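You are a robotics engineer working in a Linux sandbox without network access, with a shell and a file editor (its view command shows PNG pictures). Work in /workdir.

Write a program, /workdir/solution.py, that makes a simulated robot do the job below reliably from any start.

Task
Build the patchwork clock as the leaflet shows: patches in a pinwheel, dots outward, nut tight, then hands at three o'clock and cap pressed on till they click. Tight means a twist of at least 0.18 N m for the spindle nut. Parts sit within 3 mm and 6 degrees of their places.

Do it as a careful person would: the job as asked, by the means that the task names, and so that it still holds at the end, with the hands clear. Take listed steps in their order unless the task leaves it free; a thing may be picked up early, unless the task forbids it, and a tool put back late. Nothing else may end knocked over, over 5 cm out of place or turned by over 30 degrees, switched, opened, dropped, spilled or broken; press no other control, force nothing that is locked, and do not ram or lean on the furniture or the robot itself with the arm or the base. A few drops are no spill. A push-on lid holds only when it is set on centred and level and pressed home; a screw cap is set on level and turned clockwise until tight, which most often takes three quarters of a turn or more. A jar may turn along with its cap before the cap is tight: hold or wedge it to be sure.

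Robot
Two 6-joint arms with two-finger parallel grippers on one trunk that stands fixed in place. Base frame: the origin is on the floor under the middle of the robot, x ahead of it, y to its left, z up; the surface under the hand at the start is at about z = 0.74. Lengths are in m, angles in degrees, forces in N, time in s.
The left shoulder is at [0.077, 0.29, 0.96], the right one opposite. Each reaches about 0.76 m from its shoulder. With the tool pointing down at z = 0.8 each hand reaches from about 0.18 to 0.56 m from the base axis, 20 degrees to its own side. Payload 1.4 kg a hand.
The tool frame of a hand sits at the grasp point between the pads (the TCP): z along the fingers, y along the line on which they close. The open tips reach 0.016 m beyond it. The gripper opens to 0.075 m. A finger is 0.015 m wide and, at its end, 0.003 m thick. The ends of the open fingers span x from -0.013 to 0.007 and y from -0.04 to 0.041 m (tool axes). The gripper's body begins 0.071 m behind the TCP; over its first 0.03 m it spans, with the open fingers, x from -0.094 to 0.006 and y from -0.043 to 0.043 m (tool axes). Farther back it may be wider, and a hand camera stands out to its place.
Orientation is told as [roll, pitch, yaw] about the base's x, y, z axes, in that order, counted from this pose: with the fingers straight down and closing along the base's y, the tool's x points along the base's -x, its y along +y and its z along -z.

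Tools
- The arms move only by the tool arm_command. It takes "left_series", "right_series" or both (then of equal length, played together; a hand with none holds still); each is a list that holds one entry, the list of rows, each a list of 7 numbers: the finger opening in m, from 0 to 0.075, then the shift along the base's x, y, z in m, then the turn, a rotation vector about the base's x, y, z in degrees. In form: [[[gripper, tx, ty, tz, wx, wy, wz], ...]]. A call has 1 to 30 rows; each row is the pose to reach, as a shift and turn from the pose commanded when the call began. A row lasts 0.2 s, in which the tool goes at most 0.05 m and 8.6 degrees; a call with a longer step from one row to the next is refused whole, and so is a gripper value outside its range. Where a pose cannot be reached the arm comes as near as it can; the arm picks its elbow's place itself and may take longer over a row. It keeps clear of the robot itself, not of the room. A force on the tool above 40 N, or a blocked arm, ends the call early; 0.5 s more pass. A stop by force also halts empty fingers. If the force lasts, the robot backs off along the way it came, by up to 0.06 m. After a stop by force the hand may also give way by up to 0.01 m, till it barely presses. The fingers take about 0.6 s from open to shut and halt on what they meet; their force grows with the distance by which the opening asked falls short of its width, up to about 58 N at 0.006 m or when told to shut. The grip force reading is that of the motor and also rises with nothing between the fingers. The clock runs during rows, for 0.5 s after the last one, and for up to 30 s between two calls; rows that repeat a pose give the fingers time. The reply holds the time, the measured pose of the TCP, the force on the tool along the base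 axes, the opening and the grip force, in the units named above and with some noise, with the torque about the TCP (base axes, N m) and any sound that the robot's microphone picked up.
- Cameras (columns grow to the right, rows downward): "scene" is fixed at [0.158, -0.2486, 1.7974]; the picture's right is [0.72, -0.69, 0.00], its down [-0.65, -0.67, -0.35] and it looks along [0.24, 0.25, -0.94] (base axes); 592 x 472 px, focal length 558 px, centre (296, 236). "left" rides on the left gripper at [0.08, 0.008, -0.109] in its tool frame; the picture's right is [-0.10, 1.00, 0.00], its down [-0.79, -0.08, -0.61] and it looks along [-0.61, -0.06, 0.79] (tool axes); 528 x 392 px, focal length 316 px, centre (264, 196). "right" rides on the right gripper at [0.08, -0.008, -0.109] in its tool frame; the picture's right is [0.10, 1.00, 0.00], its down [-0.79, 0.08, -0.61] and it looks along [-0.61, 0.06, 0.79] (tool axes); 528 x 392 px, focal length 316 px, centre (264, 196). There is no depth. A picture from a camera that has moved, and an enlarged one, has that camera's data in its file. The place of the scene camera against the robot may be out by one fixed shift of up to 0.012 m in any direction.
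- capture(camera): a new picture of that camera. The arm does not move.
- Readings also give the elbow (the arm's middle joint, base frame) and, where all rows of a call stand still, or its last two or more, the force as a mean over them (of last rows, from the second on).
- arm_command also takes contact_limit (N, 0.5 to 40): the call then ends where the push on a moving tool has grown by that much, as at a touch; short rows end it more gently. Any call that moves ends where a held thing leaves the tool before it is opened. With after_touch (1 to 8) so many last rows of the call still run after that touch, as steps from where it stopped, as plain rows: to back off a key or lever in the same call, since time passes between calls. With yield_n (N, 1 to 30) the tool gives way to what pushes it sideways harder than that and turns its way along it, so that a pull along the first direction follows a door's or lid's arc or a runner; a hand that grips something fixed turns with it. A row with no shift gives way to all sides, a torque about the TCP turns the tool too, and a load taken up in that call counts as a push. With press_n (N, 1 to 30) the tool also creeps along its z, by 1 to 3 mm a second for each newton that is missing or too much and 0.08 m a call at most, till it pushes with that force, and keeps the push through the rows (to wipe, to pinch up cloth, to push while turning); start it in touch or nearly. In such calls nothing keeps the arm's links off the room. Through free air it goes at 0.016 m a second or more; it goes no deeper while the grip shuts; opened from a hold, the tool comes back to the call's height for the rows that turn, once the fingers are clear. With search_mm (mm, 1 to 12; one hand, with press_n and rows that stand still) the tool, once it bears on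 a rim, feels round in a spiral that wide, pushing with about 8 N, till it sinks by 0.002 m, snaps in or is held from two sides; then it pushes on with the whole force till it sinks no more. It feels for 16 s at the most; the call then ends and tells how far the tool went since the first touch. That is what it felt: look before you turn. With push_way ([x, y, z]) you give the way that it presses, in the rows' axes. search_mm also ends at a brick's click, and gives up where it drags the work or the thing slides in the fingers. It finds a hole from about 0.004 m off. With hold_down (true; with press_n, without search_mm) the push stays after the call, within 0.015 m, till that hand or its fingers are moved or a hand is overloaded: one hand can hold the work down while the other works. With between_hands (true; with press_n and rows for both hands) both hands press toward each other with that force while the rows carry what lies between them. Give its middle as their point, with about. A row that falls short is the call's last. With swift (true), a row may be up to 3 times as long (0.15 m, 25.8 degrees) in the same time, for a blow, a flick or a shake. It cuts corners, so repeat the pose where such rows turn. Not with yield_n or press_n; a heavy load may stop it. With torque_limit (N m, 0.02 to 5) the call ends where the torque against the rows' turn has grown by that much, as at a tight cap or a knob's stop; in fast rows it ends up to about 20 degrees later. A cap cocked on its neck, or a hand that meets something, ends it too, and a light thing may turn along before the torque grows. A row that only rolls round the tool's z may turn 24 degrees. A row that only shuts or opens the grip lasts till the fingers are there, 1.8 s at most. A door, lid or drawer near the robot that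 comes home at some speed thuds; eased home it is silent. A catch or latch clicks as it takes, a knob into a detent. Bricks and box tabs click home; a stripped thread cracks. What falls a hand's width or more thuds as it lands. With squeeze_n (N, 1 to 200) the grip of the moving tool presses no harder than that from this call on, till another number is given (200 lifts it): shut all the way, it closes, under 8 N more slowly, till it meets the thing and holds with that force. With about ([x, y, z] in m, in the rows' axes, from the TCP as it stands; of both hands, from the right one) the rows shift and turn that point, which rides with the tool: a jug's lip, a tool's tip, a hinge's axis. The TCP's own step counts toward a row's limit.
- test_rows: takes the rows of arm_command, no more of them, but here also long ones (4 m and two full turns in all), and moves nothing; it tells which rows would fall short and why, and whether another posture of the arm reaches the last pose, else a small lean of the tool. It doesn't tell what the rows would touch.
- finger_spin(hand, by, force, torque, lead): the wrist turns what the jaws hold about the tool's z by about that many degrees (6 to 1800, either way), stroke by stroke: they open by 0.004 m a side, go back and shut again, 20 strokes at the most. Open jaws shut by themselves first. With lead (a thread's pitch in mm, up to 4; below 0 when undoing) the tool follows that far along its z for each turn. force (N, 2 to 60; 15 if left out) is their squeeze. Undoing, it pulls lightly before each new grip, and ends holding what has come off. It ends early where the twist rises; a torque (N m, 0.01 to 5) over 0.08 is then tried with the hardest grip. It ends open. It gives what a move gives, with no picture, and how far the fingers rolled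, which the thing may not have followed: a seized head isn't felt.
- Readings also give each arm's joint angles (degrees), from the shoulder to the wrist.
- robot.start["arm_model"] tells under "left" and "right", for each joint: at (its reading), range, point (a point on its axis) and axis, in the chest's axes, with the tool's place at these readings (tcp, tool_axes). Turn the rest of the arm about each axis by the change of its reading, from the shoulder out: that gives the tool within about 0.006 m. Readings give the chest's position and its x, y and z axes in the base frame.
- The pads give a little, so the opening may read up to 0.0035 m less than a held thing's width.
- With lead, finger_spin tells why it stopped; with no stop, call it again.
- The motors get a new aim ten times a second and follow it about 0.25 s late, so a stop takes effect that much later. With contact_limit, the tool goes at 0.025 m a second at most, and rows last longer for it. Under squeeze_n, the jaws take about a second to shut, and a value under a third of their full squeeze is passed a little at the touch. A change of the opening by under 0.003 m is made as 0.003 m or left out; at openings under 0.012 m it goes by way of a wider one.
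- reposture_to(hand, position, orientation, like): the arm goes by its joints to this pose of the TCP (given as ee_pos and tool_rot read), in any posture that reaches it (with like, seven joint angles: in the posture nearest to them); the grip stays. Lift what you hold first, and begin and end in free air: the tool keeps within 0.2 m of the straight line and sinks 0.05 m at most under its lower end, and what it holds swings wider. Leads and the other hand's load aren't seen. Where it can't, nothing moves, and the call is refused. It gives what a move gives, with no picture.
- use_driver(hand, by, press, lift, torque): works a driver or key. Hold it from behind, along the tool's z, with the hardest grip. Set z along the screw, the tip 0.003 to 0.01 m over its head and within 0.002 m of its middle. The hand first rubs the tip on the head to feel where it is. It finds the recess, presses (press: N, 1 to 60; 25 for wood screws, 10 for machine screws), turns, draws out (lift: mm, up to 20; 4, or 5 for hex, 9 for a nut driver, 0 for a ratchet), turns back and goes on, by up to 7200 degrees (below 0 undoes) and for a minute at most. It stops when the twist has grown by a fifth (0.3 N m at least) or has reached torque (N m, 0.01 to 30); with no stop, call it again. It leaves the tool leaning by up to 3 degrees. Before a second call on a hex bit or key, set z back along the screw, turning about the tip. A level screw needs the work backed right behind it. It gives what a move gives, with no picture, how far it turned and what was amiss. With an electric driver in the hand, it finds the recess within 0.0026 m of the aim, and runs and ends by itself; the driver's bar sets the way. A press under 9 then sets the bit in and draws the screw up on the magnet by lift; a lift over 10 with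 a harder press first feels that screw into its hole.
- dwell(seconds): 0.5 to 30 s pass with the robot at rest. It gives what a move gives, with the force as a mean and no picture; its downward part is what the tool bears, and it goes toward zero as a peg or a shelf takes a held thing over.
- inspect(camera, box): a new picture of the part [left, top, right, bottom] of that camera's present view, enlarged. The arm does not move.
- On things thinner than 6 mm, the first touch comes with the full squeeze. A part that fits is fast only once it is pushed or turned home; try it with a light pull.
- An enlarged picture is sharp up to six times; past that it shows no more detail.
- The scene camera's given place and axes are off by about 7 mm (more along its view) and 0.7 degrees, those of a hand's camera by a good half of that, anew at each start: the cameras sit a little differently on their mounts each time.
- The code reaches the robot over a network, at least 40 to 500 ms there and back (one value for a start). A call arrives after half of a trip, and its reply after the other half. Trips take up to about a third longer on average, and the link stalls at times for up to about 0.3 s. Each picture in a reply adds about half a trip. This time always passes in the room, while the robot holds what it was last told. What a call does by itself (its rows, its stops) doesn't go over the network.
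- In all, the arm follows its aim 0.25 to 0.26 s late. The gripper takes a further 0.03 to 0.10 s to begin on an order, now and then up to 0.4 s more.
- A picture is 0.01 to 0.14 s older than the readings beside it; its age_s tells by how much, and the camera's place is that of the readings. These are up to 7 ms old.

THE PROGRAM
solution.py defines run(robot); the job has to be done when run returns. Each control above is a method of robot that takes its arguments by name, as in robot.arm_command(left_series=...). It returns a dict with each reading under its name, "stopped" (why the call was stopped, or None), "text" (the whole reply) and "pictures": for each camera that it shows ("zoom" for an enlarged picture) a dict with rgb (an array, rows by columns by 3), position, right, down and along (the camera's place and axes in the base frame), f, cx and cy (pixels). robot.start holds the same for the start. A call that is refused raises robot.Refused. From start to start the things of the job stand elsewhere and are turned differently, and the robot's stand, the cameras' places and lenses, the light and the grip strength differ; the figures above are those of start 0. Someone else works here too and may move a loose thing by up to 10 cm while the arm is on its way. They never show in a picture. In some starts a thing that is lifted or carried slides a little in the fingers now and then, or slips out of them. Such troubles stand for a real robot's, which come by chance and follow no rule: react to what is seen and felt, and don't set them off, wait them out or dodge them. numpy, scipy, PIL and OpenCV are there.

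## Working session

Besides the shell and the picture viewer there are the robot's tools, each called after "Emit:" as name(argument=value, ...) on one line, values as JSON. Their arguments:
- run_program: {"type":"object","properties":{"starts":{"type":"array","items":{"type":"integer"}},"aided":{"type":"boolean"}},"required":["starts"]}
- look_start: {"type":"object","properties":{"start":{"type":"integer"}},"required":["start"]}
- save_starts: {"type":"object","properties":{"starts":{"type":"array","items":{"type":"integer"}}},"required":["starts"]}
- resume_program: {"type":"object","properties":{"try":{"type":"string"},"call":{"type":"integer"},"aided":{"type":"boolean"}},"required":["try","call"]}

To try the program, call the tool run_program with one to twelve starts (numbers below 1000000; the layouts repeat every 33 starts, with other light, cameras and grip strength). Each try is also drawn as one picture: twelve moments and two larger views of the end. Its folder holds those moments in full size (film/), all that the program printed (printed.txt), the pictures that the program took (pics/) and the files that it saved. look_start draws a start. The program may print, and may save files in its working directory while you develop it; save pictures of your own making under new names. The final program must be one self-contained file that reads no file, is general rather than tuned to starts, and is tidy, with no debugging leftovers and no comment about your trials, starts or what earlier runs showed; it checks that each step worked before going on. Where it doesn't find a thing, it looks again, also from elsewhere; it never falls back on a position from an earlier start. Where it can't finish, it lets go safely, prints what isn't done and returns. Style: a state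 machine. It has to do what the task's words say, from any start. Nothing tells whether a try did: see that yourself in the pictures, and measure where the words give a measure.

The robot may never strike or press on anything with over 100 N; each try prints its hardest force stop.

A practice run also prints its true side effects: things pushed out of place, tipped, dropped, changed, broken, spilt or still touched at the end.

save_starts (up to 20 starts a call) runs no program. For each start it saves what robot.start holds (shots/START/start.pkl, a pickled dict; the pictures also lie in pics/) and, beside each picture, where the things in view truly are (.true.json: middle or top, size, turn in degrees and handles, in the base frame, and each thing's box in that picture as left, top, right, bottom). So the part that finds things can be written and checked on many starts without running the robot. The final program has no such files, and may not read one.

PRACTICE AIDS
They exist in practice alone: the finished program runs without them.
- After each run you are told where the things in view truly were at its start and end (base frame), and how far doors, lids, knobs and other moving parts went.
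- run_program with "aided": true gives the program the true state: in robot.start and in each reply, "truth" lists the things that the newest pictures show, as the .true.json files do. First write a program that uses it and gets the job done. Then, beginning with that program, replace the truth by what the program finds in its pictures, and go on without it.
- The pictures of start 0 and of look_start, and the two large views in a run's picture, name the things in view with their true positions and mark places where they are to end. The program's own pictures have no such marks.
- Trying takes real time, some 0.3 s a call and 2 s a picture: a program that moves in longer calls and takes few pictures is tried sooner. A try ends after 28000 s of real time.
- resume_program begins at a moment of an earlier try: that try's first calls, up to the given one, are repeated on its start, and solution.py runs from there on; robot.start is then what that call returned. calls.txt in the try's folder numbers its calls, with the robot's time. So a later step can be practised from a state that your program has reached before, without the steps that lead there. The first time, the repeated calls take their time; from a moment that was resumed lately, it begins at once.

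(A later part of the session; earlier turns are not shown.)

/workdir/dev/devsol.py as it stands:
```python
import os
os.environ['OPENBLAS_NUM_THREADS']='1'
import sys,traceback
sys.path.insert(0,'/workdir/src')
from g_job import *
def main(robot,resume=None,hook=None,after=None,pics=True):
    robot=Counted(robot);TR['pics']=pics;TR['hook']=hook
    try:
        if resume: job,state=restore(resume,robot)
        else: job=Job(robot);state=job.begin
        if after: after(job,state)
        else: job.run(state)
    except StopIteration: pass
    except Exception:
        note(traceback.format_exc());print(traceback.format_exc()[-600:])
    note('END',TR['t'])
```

View /workdir/dev/m1.png

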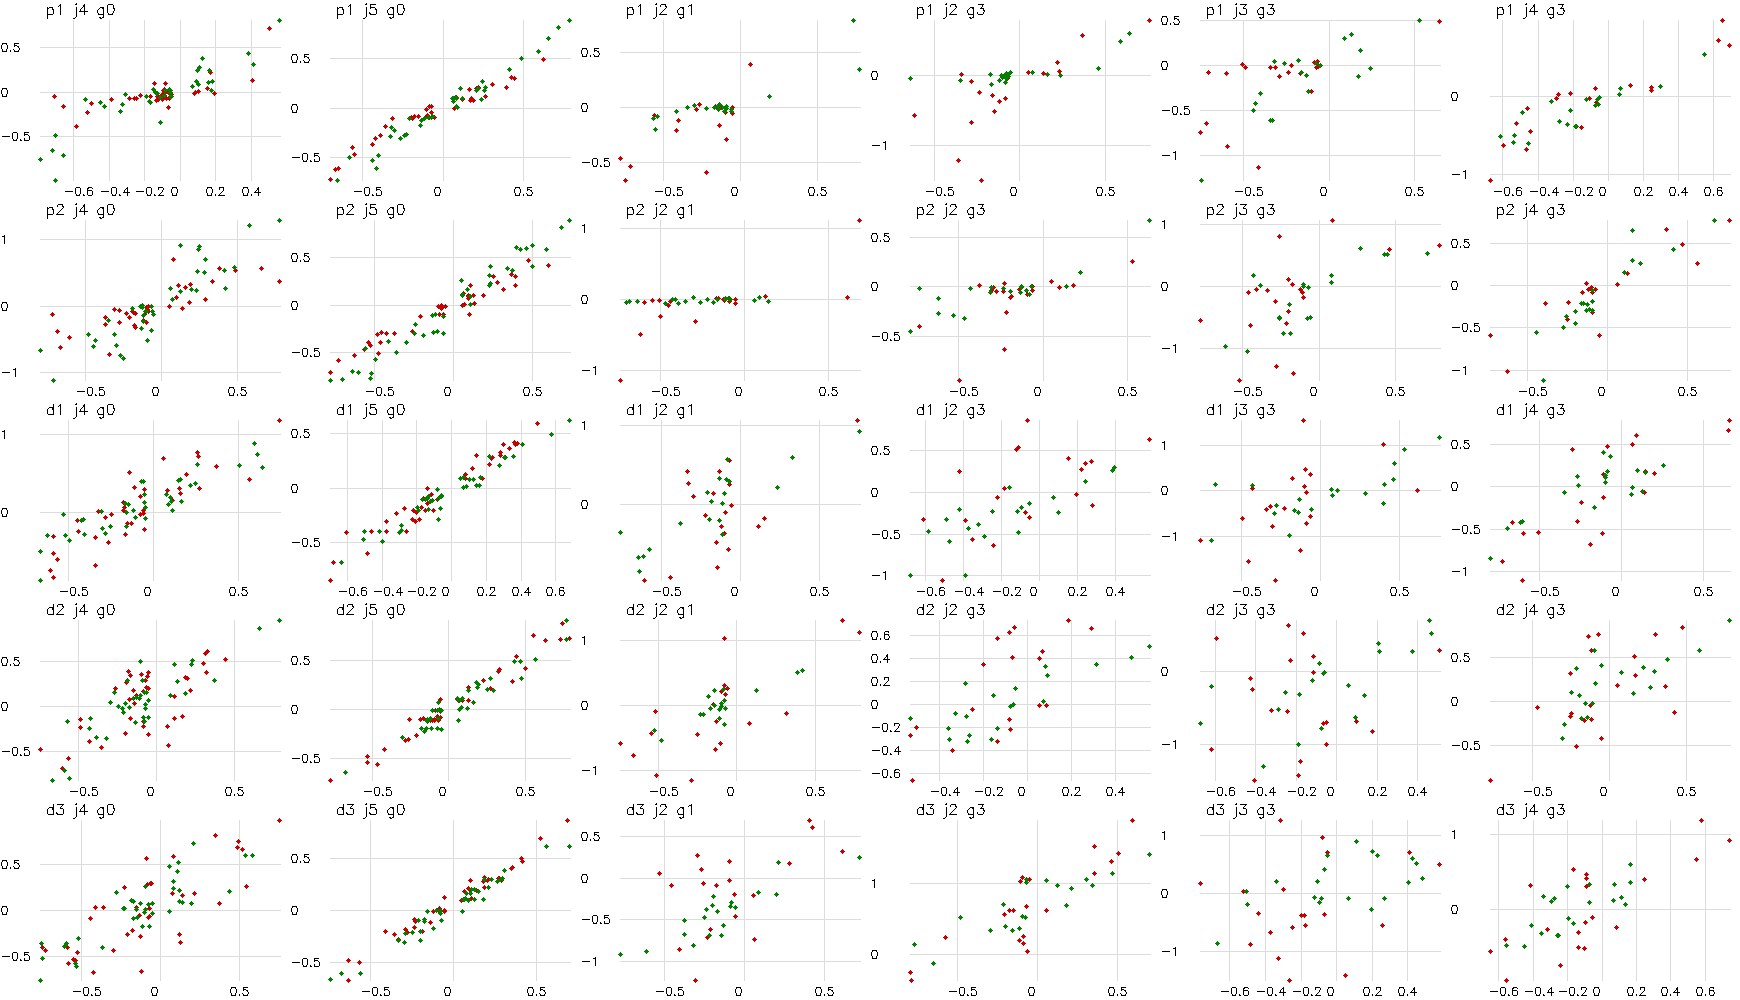

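```bash
cd /workdir; ls; wc -l src/*.py dev/devsol.py; cat src/a_geometry.py src/b_shapes.py
```

```text
dev
pics
runs
shots
solution.py
src
start0
  159 src/a_geometry.py
  213 src/b_shapes.py
  300 src/c_vision.py
  246 src/d_arm.py
  234 src/e_world.py
  228 src/f_plan.py
  370 src/g_job.py
   70 src/trace_dev.py
   16 dev/devsol.py
 1836 total
"""Builds the patchwork clock with two soft arms, guided by their hand cameras.

Lengths are in millimetres and angles in degrees; metres appear only in the calls to the robot.
A pose is a 4 x 4 matrix.
"""
import copy
import itertools
import math
from dataclasses import dataclass, replace
from functools import cached_property

import cv2
import numpy as np
from scipy.optimize import least_squares
from scipy.spatial import ConvexHull, cKDTree

cv2.setNumThreads(1)

# ---------------------------------------------------------------- geometry

X, Y, Z = np.eye(3)
DOWN = np.diag([-1.0, 1.0, -1.0])
DEG = math.pi / 180
norm = np.linalg.norm


def unit(v):
    return v / np.maximum(norm(v, axis=-1, keepdims=True), 1e-12)


def rx(a):
    c, s = math.cos(a * DEG), math.sin(a * DEG)
    return np.array([[1, 0, 0], [0, c, -s], [0, s, c]])


def ry(a):
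    c, s = math.cos(a * DEG), math.sin(a * DEG)
    return np.array([[c, 0, s], [0, 1, 0], [-s, 0, c]])


def rz(a):
    c, s = math.cos(a * DEG), math.sin(a * DEG)
    return np.array([[c, -s, 0], [s, c, 0], [0, 0, 1]])


def turn(vector):
    return cv2.Rodrigues(np.asarray(vector, float) * DEG)[0]


def turn_vector(R):
    v = np.array([R[2, 1] - R[1, 2], R[0, 2] - R[2, 0], R[1, 0] - R[0, 1]]) / 2
    sine, cosine = norm(v), (np.trace(R) - 1) / 2
    if cosine < -0.99:
        return cv2.Rodrigues(np.ascontiguousarray(R))[0].ravel() / DEG
    return v * (math.atan2(sine, cosine) / max(sine, 1e-12) / DEG)


def turn_onto(a, b):
    """The shortest turn that takes direction a to direction b."""
    return turn(unit(np.cross(a, b) + 1e-11 * X) * angle(a, b))


def angle(a, b):
    return math.atan2(norm(np.cross(a, b)), np.dot(a, b)) / DEG


def wrap(a, period=360):
    return (a + period / 2) % period - period / 2


def pose(R=np.eye(3), p=(0, 0, 0)):
    T = np.eye(4)
    T[:3, :3], T[:3, 3] = R, p
    return T


def inv(T):
    return pose(T[:3, :3].T, -T[:3, :3].T @ T[:3, 3])


def apply(T, points):
    return np.asarray(points) @ T[:3, :3].T + T[:3, 3]


def shifted(T, shift):
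    return pose(T[:3, :3], T[:3, 3] + shift)


def stepped(T, step):
    """T shifted by step[:3] and turned about its own origin by step[3:]."""
    return pose(turn(step[3:]) @ T[:3, :3], T[:3, 3] + step[:3])


def step_between(A, B):
    return np.r_[B[:3, 3] - A[:3, 3], turn_vector(B[:3, :3] @ A[:3, :3].T)]


def tilt_of(T):
    return angle(T[:3, 2], Z)


def yaw_of(T):
    return math.atan2(T[1, 0] - T[0, 1], T[0, 0] + T[1, 1]) / DEG


def levelled(T):
    return pose(rz(yaw_of(T)), T[:3, 3])


def rectangle(half_x, half_y, x=0.0, y=0.0):
    return np.array([(1, 1), (-1, 1), (-1, -1), (1, -1)]) * (half_x, half_y) + (x, y)


def circle(radius, count=20, x=0.0, y=0.0):
    a = (np.arange(count) + 0.5) * 2 * math.pi / count
    return np.c_[np.cos(a), np.sin(a)] * radius + (x, y)


def at_height(outline, z):
    return np.c_[outline, np.full(len(outline), float(z))]


class Hull:
    """A convex body."""

    def __init__(self, corners, planes=None):
        self.corners = np.asarray(corners, float)
        if planes is None:
            planes = np.unique(ConvexHull(self.corners).equations.round(5), axis=0)
        self.planes = planes

    @classmethod
    def prism(cls, outline, bottom, top):
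        return cls(np.r_[at_height(outline, bottom), at_height(outline, top)])

    def moved(self, T):
        return Hull(apply(T, self.corners), self.planes @ inv(T))

    def distance(self, points):
        """A lower bound of each point's distance, negative inside."""
        return (points @ self.planes[:, :3].T + self.planes[:, 3]).max(-1)

    def entry(self, rays, margin=0.0):
        """How far from the origin each unit ray enters the body; infinite for a miss."""
        slope = rays @ self.planes[:, :3].T
        reach = (margin - self.planes[:, 3]) / np.where(np.abs(slope) < 1e-9, 1e-9, slope)
        enter = np.where(slope < 0, reach, 0).max(1)
        leave = np.where(slope >= 0, reach, np.inf).min(1)
        return np.where(enter < leave, enter, np.inf)


def first_hit(hulls, rays, margin=0.0):
    hit = np.full(len(rays), np.inf)
    for hull in hulls:
        hit = np.minimum(hit, hull.entry(rays, margin))
    return hit


from trace_dev import *  #DEV
from a_geometry import *  #DEV


# ---------------------------------------------------------------- what the things look like

OUTLINE, CREASE, LIGHT_INSIDE, DARK_INSIDE = range(4)
BODY, LIGHT, OTHER = 1, 2, 3
TABLE = 740.0
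CLOCK_FLOOR = TABLE + 30
PITCH = 40.5
SPINDLE_TOP = 55.0
RIM_DOTS = np.array([rz(90 * quarter) @ (76, 43.88 * side, 4.45) for quarter in range(4) for side in (-1, 1)])


class Shape:
    """A rigid thing: convex pieces, marks on its faces and points along its edges."""

    def __init__(self, colour, spacing=2.0):
        self.colour, self.spacing = colour, spacing
        self.pieces, self.labels, self.marks, self.drums = [], [], [], []
        self.edges = np.zeros((0, 16))

    @cached_property
    def corners(self):
        return np.vstack([piece.corners for piece in self.pieces])

    @cached_property
    def middle(self):
        return (self.corners.min(0) + self.corners.max(0)) / 2

    @cached_property
    def span(self):
        return norm(np.ptp(self.corners, axis=0))

    @cached_property
    def skin(self):
        """Points spread over the surface."""
        points = []
        for piece in self.pieces:
            low, high = piece.corners.reshape(2, -1, 3)
            for ring in np.linspace(low, high, int(norm(high[0] - low[0]) / 7) + 2):
                for a, b in zip(ring, np.roll(ring, -1, 0)):
                    points += list(np.linspace(a, b, int(norm(b - a) / 4) + 2)[1:])
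        return np.array(points)

    def hulls(self, T):
        return [piece.moved(T) for piece in self.pieces]

    def _add(self, points, tangent, normal_a, normal_b, rounding, kind, weight):
        vectors = np.broadcast_arrays(points, tangent, normal_a, normal_b)
        numbers = np.tile([rounding, kind, weight, len(self.pieces) - 1], (len(points), 1))
        self.edges = np.vstack([self.edges, np.hstack([*vectors, numbers])])

    def line(self, a, b, *rest):
        count = max(1, int(norm(b - a) / self.spacing))
        share = (np.arange(count)[:, None] + 1) / (count + 1)
        self._add(a + (b - a) * share, unit(b - a), *rest)

    def bulk(self, outline, bottom, top, label=OTHER):
        self.pieces.append(Hull.prism(outline, bottom, top))
        self.labels.append(label)
        return self

    def block(self, outline, bottom, top, rounding, foot_weight=1.0):
        """An upright convex prism with rounded edges; the outline runs anticlockwise."""
        self.bulk(outline, bottom, top, BODY)
        corners = at_height(outline, 0)
        out = np.cross(unit(np.roll(corners, -1, 0) - corners), Z)
        before = np.roll(out, 1, 0)
        corners -= rounding * (out + before) / (1 + (out * before).sum(1))[:, None]
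        low, high = Z * (bottom + rounding), Z * (top - rounding)
        for a, b, side, last in zip(corners, np.roll(corners, -1, 0), out, before):
            self.line(a + high, b + high, side, Z, rounding, OUTLINE, 1)
            self.line(a + low, b + low, side, -Z, rounding, OUTLINE, foot_weight)
            if top - bottom > 2 * self.spacing:
                self.line(a + low, a + high, side, last, rounding, OUTLINE, foot_weight)
        return self

    def rim(self, radius, z, slope_a, slope_b, rounding, weight=1.0):
        """A circular edge between two faces whose normals rise by the two slopes."""
        out = at_height(circle(1, int(2 * math.pi * radius / self.spacing)), 0)
        a, b = (out * math.cos(s * DEG) + Z * math.sin(s * DEG) for s in (slope_a, slope_b))
        self._add(out * radius + Z * z, np.cross(Z, out), a, b, rounding, OUTLINE, weight)
        return self

    def drum(self, radius, bottom, top, rounding):
        self.bulk(circle(radius), bottom, top, BODY)
        self.rim(radius - rounding, top - rounding, 0, 90, rounding)
        self.rim(radius - rounding, bottom + rounding, 0, -90, rounding)
        self.drums.append((radius, bottom + rounding, top - rounding, len(self.pieces) - 1))
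        return self

    def mark(self, outline, z, kind, weight=1.0, facing=1):
        """A print or an opening on a level face; the outline runs anticlockwise."""
        corners = at_height(outline, z)
        for a, b in zip(corners, np.roll(corners, -1, 0)):
            self.line(a, b, np.cross(unit(b - a), Z), Z * facing, 0, kind, weight)
        self.marks.append((corners, Z * facing, LIGHT if kind == LIGHT_INSIDE else OTHER))
        return self

    def visible_edges(self, T):
        """Points, tangents, outward directions, kinds and weights seen by a camera at the origin."""
        eye = inv(T)[:3, 3]
        point, tangent, a, b = (self.edges[:, i:i + 3] for i in range(0, 12, 3))
        rounding, kind, weight, owner = self.edges[:, 12:].T
        sight = unit(eye - point)
        front_a, front_b = (a * sight).sum(1), (b * sight).sum(1)
        solid = kind == OUTLINE
        crease = solid & (np.minimum(front_a, front_b) > 0.15)
        keep = np.where(solid, crease | (front_a * front_b < 0), front_b > 0.15)
        across = unit(np.cross(tangent, sight))
        across *= np.sign((across * (a + b)).sum(1))[:, None]
        out = np.where(crease[:, None], unit(a + b), np.where(solid[:, None], across, a))
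        rows = [np.c_[point + out * rounding[:, None], tangent, out, np.where(crease, CREASE, kind),
                      np.where(crease, 0.4, 1) * weight, owner][keep]]
        for radius, bottom, top, piece in self.drums:
            if norm(eye[:2]) > 1.5 * radius:
                for side in (-1, 1):
                    out = rz(side * math.acos(radius / norm(eye[:2])) / DEG) @ unit(eye * (1, 1, 0))
                    rows.append([[*(out * radius + Z * z), *Z, *out, OUTLINE, 1, piece]
                                 for z in np.linspace(bottom, top, 7)[1:-1]])
        rows = np.vstack(rows)
        point = apply(T, rows[:, :3])
        keep = rows[:, 10] > 0
        if len(self.pieces) > 1:
            rays, distance = unit(point), norm(point, axis=1)
            for i, hull in enumerate(self.hulls(T)):
                hit = np.where(rows[:, 11] == i, np.inf, hull.entry(rays, 0.2))
                keep &= hit > distance
                if self.labels[i] == BODY:
                    keep &= np.isinf(hit) | (rows[:, 9] != OUTLINE)
        rows, R = rows[keep], T[:3, :3]
        return point[keep], rows[:, 3:6] @ R.T, rows[:, 6:9] @ R.T, rows[:, 9], rows[:, 10]


def patch_shape(colour):
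    """The cream half lies on the side of +y and -x."""
    shape = Shape(colour, 2.5).bulk(rectangle(14.5, 14.5), -6, 0).block(rectangle(28, 28), 0, 18, 1.1)
    return shape.mark(rectangle(27, 27)[:3], 18.25, LIGHT_INSIDE)


def strip_shape():
    """The dot lies toward +x."""
    shape = Shape("brown").bulk(rectangle(14.5, 5.5), -6, 0).block(rectangle(28, 11.3), 0, 8.1, 1.2)
    return shape.mark(circle(5.05, 20, 19), 8.5, LIGHT_INSIDE)


def square_shape():
    shape = Shape("green", 1.3).block(rectangle(11.5, 11.5), 0, 18, 0.8)
    return shape.mark(circle(5.76), 18, DARK_INSIDE, 0.6).mark(circle(5.76), 0, DARK_INSIDE, 0.6, -1)


def nut_shape():
    shape = Shape("brass", 1.0).drum(12.6, 0, 9, 0.6)
    return shape.mark(circle(5.44, 30), 9, CREASE, 1.5).mark(circle(5.44, 30), 0, CREASE, 1.5, -1)


def cap_shape():
    return Shape("red", 0.7).drum(7, 0, 10.4, 0.1).mark(circle(1.9, 12), 0, DARK_INSIDE, 1, -1)


def hand_shape(radius, hole, widest, width, tip):
    """The blade leaves the foot of the hub toward +x."""
    blade = [(radius - 2, 2.9), (radius - 2, -2.9), (widest, -width), (tip, 0), (widest, width)]
    shape = Shape("black", 1.0).block(np.array(blade), 0, 1.8, 0).drum(radius, 0, 9, 0.7)
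    return shape.mark(circle(hole), 9, CREASE, 0.8).mark(circle(hole), 0, CREASE, 0.8, -1)


def clock_shape():
    """The origin is at the spindle's foot, and x points to twelve o'clock."""
    shape = Shape("wood", 5.0).bulk(rectangle(12, 15, 94), -12, -6)
    shape.bulk(circle(5, 8), 0, 28.5).bulk(circle(3.2, 8), 28.5, SPINDLE_TOP)
    shape.block(rectangle(82.1, 82.1), -12, 4.5, 0.8, 0.3)
    for quarter in range(4):
        R = rz(90 * quarter)[:2, :2].T
        shape.mark(rectangle(15.25, 15.25, PITCH, PITCH) @ R, 0, DARK_INSIDE, 0.8)
        shape.mark(rectangle(15.25, 6.2, PITCH) @ R, 0, DARK_INSIDE, 0.8)
    shape.mark(rectangle(70, 70), 4.5, DARK_INSIDE, 0.3)
    for x, y, z in RIM_DOTS:
        shape.mark(circle(2.45, 10, x, y), z, DARK_INSIDE, 2)
    return shape


def fingers_shape(opening):
    """The outlines of the fingers that their own camera sees, in the tool's frame."""
    shape = Shape("black", 0.8)
    lines = [((6.5, 2.66, 14), (6.5, 7.41, -12.55), Y, 1), ((6.5, 7.41, -12.55), (6.5, 16.77, -35), Y, 0.5),
             ((-7.38, 0, 14), (-37.73, 0, -30), -Y, 0.3), ((5.5, 0, 15.8), (5.5, 2.45, 15.8), X, 8)]
    for mirror, (a, b, out, weight) in itertools.product([(1, 1, 1), (1, -1, 1)], lines):
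        shape.line((a + Y * opening / 2) * mirror, (b + Y * opening / 2) * mirror, out * mirror, X, 0,
                   DARK_INSIDE, weight)
    return shape


# Height along the tool's z, rear edge along its x and thickness, for sections through a finger.
FINGER_SECTIONS = [(15.8, -5, 2.7), (-12.5, -28, 7.8), (-30, -45, 15.5), (-42, -63, 23), (-48, -88, 36),
                   (-71, -90, 41)]
FINGER_FRONT = 6.5


def finger_hulls(side):
    rings = [[(x, side * y, z) for x in (rear, FINGER_FRONT) for y in (0, thick)]
             for z, rear, thick in FINGER_SECTIONS]
    return [Hull(a + b) for a, b in zip(rings, rings[1:])]


FINGERS = {side: finger_hulls(side) for side in (-1, 1)}
PALM = Hull.prism(rectangle(50, 48, -44), -90, -57)


def gripper_hulls(opening, T=np.eye(4)):
    return [PALM.moved(T)] + [hull.moved(T @ pose(p=Y * side * opening / 2))
                              for side in (-1, 1) for hull in FINGERS[side]]
```

```bash
cd /workdir; cat src/c_vision.py
```

```text
from b_shapes import *  #DEV


# ---------------------------------------------------------------- seeing

# Range of hue, weights of log red, green and blue that give the strength, and its least value.
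COLOURS = {
    "red": ((-25, 10), (1, -1, 0), 0.45),
    "brown": ((8, 31), (2, -2, 0), 0.5),
    "brass": ((22, 60), (0.4, 0.4, -0.8), 0.5),
    "yellow": ((38, 64), (0, 1, -1), 0.5),
    "green": ((95, 157), (-1, 1, 0), 0.25),
    "teal": ((158, 200), (-1, 1, 0), 0.35),
    "blue": ((205, 245), (-1, 0, 1), 0.45),
}
BLACKEST_OTHER = 0.62


def sample(image, pixels):
    pixels = pixels.astype(np.float32)
    return cv2.remap(image, pixels[..., 0], pixels[..., 1], cv2.INTER_LINEAR, borderMode=cv2.BORDER_REPLICATE)


class View:
    """A picture, the camera's pose in the room, and the bodies that hide things from it."""

    def __init__(self, picture, camera, gripper):
        self.rgb = np.ascontiguousarray(picture["rgb"], np.uint8)
        self.image = cv2.GaussianBlur(self.rgb.astype(np.float32), (0, 0), 0.8)
        self.f, self.centre = picture["f"], np.array([picture["cx"], picture["cy"]]) - 0.5
        self.size = np.array(self.rgb.shape[1::-1])
        self.camera, self.gripper, self.blockers = camera, gripper, gripper
        self._strengths = {}

    def behind(self, hulls):
        """The same view, allowing for more bodies of the room that hide things."""
        view, into_camera = copy.copy(self), inv(self.camera)
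        view.blockers = self.gripper + [hull.moved(into_camera) for hull in hulls]
        return view

    def project(self, points):
        return self.f * points[..., :2] / np.maximum(points[..., 2:], 1.0) + self.centre

    def rays(self, pixels):
        flat = (np.asarray(pixels, float) - self.centre) / self.f
        return unit(np.concatenate([flat, np.ones_like(flat[..., :1])], -1))

    def on_level(self, pixels, z):
        """Where the pixels' rays meet the level z of the room."""
        rays, eye = self.rays(pixels) @ self.camera[:3, :3].T, self.camera[:3, 3]
        return eye + rays * (z - eye[2]) / np.minimum(rays[..., 2:], -1e-3)

    def contains(self, pixels, margin=4):
        return ((pixels > margin) & (pixels < self.size - 1 - margin)).all(-1)

    def strength(self, colour):
        """How strongly each pixel shows a colour, and the least that a thing of that colour shows."""
        if colour not in self._strengths:
            if colour in COLOURS:
                (low, high), weights, least = COLOURS[colour]
                hue = cv2.cvtColor(self.image, cv2.COLOR_RGB2HSV)[..., 0]
                gate = np.clip(((high - low) / 2 + 3 - np.abs(wrap(hue - (low + high) / 2))) / 3, 0, 1)
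                value = gate * cv2.transform(cv2.log(self.image + 10), np.array([weights], np.float32))
            elif colour == "black":
                value, least = -cv2.log((cv2.max(self.image[..., 0], self.image[..., 1]) + 10) / 265), BLACKEST_OTHER
            else:
                value, least = cv2.log((self.image[..., 0] + 10) / 265), -1.6
            self._strengths[colour] = value, least
        return self._strengths[colour]

    def paint(self, canvas, corners, value, origin=(0, 0), scale=1.0):
        pixels = np.clip((self.project(corners) - origin) * scale, -2e4, 2e4)
        cv2.fillConvexPoly(canvas, cv2.convexHull(np.rint(pixels * 8).astype(np.int32)), value, shift=3)

    def hidden(self):
        if "hidden" not in self._strengths:
            mask = np.zeros(self.rgb.shape[:2], np.uint8)
            for hull in self.gripper:
                self.paint(mask, hull.corners, 1)
            self._strengths["hidden"] = cv2.dilate(mask, np.ones((int(self.f / 70) | 1,) * 2, np.uint8)) > 0
        return self._strengths["hidden"]

    def shows(self, points):
        """Whether each point of the room is in the picture and not behind the gripper."""
        pixels = self.project(apply(inv(self.camera), points))
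        column, row = np.clip(pixels, 0, self.size - 1).astype(int).T
        return self.contains(pixels) & ~self.hidden()[row, column]

    def colour_at(self, colour, points):
        strength, least = self.strength(colour)
        return sample(strength, self.project(apply(inv(self.camera), points))[None])[0] > least

    def draw(self, shape, T, origin, scale, size):
        """A small picture of the labels that the shape would show."""
        canvas, eye = np.zeros((size, size), np.uint8), inv(T)[:3, 3]
        order = range(len(shape.pieces))
        for i in order if eye[2] > 0 else reversed(order):
            self.paint(canvas, apply(T, shape.pieces[i].corners), shape.labels[i], origin, scale)
        for corners, normal, label in shape.marks:
            if label == LIGHT and (eye - corners[0]) @ normal > 0:
                self.paint(canvas, apply(T, corners), label, origin, scale)
        return canvas


class Edges:
    """The edges of a shape at a pose, each matched to the likeliest edge of the picture near it."""

    def __init__(self, view, shape, T, reach):
        points, tangent, out, kind, weight = shape.visible_edges(T)
        pixels = view.project(points)
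        rays, distance = unit(points), norm(points, axis=1)
        hit = first_hit(view.blockers, rays, 0.5)
        keep = view.contains(pixels) & (hit > distance)
        if shape.colour == "black":
            kind = np.where(np.isfinite(hit), CREASE, kind)
        self.share_seen = weight[keep].sum() / max(weight.sum(), 1e-9)
        self.points, self.pixels, self.kind, self.weight = points[keep], pixels[keep], kind[keep], weight[keep]
        along = unit(view.project(self.points + 0.1 * tangent[keep]) - self.pixels)
        self.normal = along[:, ::-1] * (1, -1)
        outward = view.project(self.points + 0.1 * out[keep]) - self.pixels
        self.normal *= np.where((self.normal * outward).sum(1) < 0, -1, 1)[:, None]
        self.offset, self.quality = np.zeros((2, len(self.points)))
        if len(self.points):
            self._match(view, shape.colour, along, reach)

    def _match(self, view, colour, along, reach):
        window = int(np.clip(reach / 2.5, 3, 8))
        steps = np.arange(-reach - window, reach + window + 1)
        line = self.pixels[:, None] + steps[:, None] * self.normal[:, None]
        profile = sum(sample(view.image, line + k * along[:, None]) for k in (-1.2, 0, 1.2)) / 3
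        slope = norm(np.gradient(profile, axis=1), axis=2)
        middle = np.arange(window, len(steps) - window)

        def sides(values):
            total = np.cumsum(np.pad(values, ((0, 0), (1, 0))), axis=1)
            return ((total[:, middle] - total[:, middle - window]) / window,
                    (total[:, middle + window + 1] - total[:, middle + 1]) / window)

        strength, least = view.strength(colour)
        inner, outer = sides(sample(strength, line))
        light_in, light_out = sides(np.log(profile.min(2) + 10))
        peak, kind = slope[:, middle], self.kind[:, None]
        own = np.clip((inner - least) / 0.15 + 1, 0, 1)
        contrast = np.select(
            [kind == OUTLINE, kind == LIGHT_INSIDE, kind == DARK_INSIDE],
            [own * (inner - outer), light_in - light_out, light_out - light_in],
            own * (outer > least - 0.1) * 4 * peak / (norm(profile[:, middle], axis=2) + 15))
        quality = np.tanh(np.maximum(contrast, 0) / 0.25) * np.clip((peak - 1.0) / 3, 0, 1)
        quality *= (peak >= slope[:, middle - 1]) & (peak > slope[:, middle + 1])
        best = (quality * np.sqrt(peak) * np.exp(-(steps[middle] / reach) ** 2)).argmax(1)
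        rows, at = np.arange(len(best)), middle[best]
        before, here, after = (slope[rows, at + k] for k in (-1, 0, 1))
        self.offset = steps[at] + np.clip((after - before) / np.maximum(4 * here - 2 * (before + after), 1e-6), -1, 1)
        self.quality = quality[rows, best]

    def jacobian(self, view, origin):
        """Pixels of offset for each millimetre and degree of a step of the pose."""
        depth = self.points[:, 2:]
        shift = np.c_[self.normal, -(self.normal * self.points[:, :2] / depth).sum(1)] * view.f / depth
        return np.c_[shift, np.cross(self.points - origin, shift) * DEG]

    def score(self, tolerance):
        weight = self.weight * np.where(self.kind == CREASE, 0.4, 1)
        found = np.minimum(self.quality / 0.25, 1) * np.exp(-(self.offset / tolerance) ** 2 / 2)
        return (weight * found).sum() / (weight.sum() + 2)


class Fit:
    """The pose of a shape in a camera's frame, refined on the edges of the picture."""

    def __init__(self, view, shape, T, slack, spread=(30, 30), prior=None):
        """Searches up to slack millimetres from T; spread is how far it may be from the prior."""
        self.view, self.shape = view, shape
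        prior = T if prior is None else prior
        scale = view.f / max(T[2, 3], 30)
        stiffness = np.diag(np.repeat(spread, 3) ** -2.0) if np.ndim(spread) == 1 else spread
        reach, self.noise = min(slack * scale, 45), 0.35 + 0.05 * scale
        last = max(3, int(3 * self.noise))
        reaches = []
        while reach > last:
            reaches.append(int(reach))
            reach *= 0.7
        for reach in reaches + [last] * 3:
            edges = Edges(view, shape, T, reach)
            J, pull, step = edges.jacobian(view, T[:3, 3]), step_between(T, prior), np.zeros(6)
            for width in np.geomspace(reach * 0.6, max(reach / 6, self.noise), 4):
                weight = edges.weight * edges.quality / (1 + ((edges.offset - J @ step) / width / 1.5) ** 2) ** 2
                weighted = J.T * weight / (2 * width) ** 2
                self.information = weighted @ J
                step = np.linalg.solve(self.information + stiffness, weighted @ edges.offset + stiffness @ pull)
            T = stepped(T, step / max(1, norm(step[3:]) / 10))
        self.T, self.edges = T, Edges(view, shape, T, last)
        self.score, self.share_seen = self.edges.score(1.5 * self.noise), self.edges.share_seen

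    @property
    def in_room(self):
        return self.view.camera @ self.T


def spots(view, colour, level, smallest, largest):
    """The places, at a level of the room, of the sharply bounded spots of a colour and a size in mm2."""
    strength, least = view.strength(colour)
    sharpness = cv2.morphologyEx(strength, cv2.MORPH_GRADIENT, np.ones((3, 3), np.uint8)) * ~view.hidden()
    found = []
    for threshold in least + np.arange(0, 1.5 if colour == "black" else 0.75, 0.12):
        mask = ((strength > threshold) & ~view.hidden()).astype(np.uint8)
        for contour in cv2.findContours(mask, cv2.RETR_LIST, cv2.CHAIN_APPROX_NONE)[0]:
            area, rim = -cv2.contourArea(contour, True), contour[:, 0]
            if area > 12:
                place = view.on_level(rim.mean(0), level)
                if smallest < area * (apply(inv(view.camera), place)[2] / view.f) ** 2 < largest:
                    found.append((np.percentile(sharpness[rim[:, 1], rim[:, 0]], [20, 50]).mean(), place))
    kept = []
    for clearness, place in sorted(found, key=lambda entry: -entry[0]):
        if clearness > 0.12 and all(norm(place - other) > 18 for other in kept):
            kept.append(place)
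    return kept


def edge_field(strength, seen, faint):
    """A field whose sum over a region tells how well sharp edges enclose it."""
    slope_y, slope_x = np.gradient(cv2.GaussianBlur(strength, (0, 0), 1))
    steepness = np.hypot(slope_x, slope_y)
    gain = seen * steepness / (steepness ** 2 + faint ** 2)
    return -np.gradient(slope_x * gain, axis=1) - np.gradient(slope_y * gain, axis=0)


def guesses(view, shape, place, rotations):
    """For each rotation, the pose near a place of the room whose outline fits best; the likeliest first."""
    size, centre = 48, shape.middle
    place = apply(inv(view.camera), place)
    scale = size * place[2] / (view.f * 1.15 * shape.span)
    origin = view.project(place) - size / 2 / scale
    crop = np.c_[np.eye(2) * 3 * scale, 1 + 3 * (size / 2 - origin * scale)]
    strength, least = view.strength(shape.colour)
    strength = cv2.warpAffine(strength, crop, (6 * size, 6 * size), borderMode=cv2.BORDER_REPLICATE)
    seen = cv2.warpAffine((~view.hidden()).astype(np.uint8), crop, (6 * size, 6 * size))
    field = edge_field(strength, seen * (cv2.dilate(strength, np.ones((7, 7))) > least), 0.04)
    field = cv2.GaussianBlur(cv2.resize(field, (2 * size, 2 * size), interpolation=cv2.INTER_AREA), (0, 0), 0.6)
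    found = []
    for R in rotations:
        R = view.camera[:3, :3].T @ R
        T = pose(R, place - R @ centre)
        drawn = (view.draw(shape, T, origin - 1 / (3 * scale), 3 * scale, 3 * size) == BODY).astype(np.float32)
        drawn = cv2.resize(drawn, (size, size), interpolation=cv2.INTER_AREA)
        _, match, _, at = cv2.minMaxLoc(cv2.matchTemplate(field, drawn, cv2.TM_CCORR))
        shift = np.r_[(np.array(at) - size / 2) / scale * place[2] / view.f, 0]
        found.append((match / (np.hypot(*np.gradient(drawn)).sum() + 1) ** 0.6, shifted(T, shift)))
    return [T for _, T in sorted(found, key=lambda entry: -entry[0])]


def polished(fit):
    """The best of a fit and of new fits begun near it."""
    for slack, step in zip((6, 3, 3, 3, 3, 1.5), (np.zeros(3), 7 * X, -7 * X, 7 * Y, -7 * Y, np.zeros(3))):
        if fit.score < 0.85:
            fit = max(fit, Fit(fit.view, fit.shape, stepped(fit.T, np.r_[0, 0, 0, step]), slack), key=by_score)
    return fit


def by_score(fit):
    return fit.score


def dark_dots(view):
    """The pixels of small dark dots on a light ground."""
    grey = view.image[..., 0]
    ground = cv2.morphologyEx(grey, cv2.MORPH_CLOSE, np.ones((15, 15), np.uint8))
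    mask = ((grey < 0.72 * ground) & (ground > 110) & ~view.hidden()).astype(np.uint8)
    _, _, boxes, middles = cv2.connectedComponentsWithStats(mask)
    width, height, area = boxes[:, 2:].T
    return middles[(area > 2) & (area > 0.45 * width * height) & (np.maximum(width, height) < 16)]


def clock_fit(view, shape):
    """Finds the clock by the dots on its rim, but for a number of quarter turns."""
    pixels = dark_dots(view)
    places = view.on_level(pixels, CLOCK_FLOOR + RIM_DOTS[0, 2])
    pixels, seen = pixels[on_bench(places)], places[on_bench(places), :2] @ (1, 1j)
    model, found = RIM_DOTS[:, :2] @ (1, 1j), {}
    for (a, b), (i, j) in itertools.product(itertools.permutations(seen, 2), [(0, 1), (1, 2), (0, 2), (1, 3)]):
        factor = (b - a) / (model[j] - model[i])
        if 0.85 < abs(factor) < 1.15:
            gaps = np.abs((a + (model - model[i]) * factor)[:, None] - seen)
            near = gaps.min(1) < 9
            if near.sum() >= 4:
                found[frozenset(gaps.argmin(1)[near])] = RIM_DOTS[near], pixels[gaps.argmin(1)[near]]
    fits = []
    for points, matched in sorted(found.values(), key=lambda entry: -len(entry[0]))[:4]:
        flat = (matched - view.centre) / view.f
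        _, vectors, shifts, _ = cv2.solvePnPGeneric(points, flat, np.eye(3), None, flags=cv2.SOLVEPNP_IPPE)
        for vector, shift in zip(vectors, shifts):
            T = pose(turn(vector.ravel() / DEG), shift.ravel())
            if tilt_of(view.camera @ T) < 14 and abs((view.camera @ T)[2, 3] - CLOCK_FLOOR) < 50:
                fits.append(Fit(view, shape, T, 4))
    return max((fit for fit in fits if fit.score > 0.6), key=by_score, default=None)


def on_bench(points):
    """Whether points lie over the part of the table that is in front of the leaflet."""
    return (points[..., 0] > 160) & (points[..., 0] < 720) & (np.abs(points[..., 1]) < 580)
```

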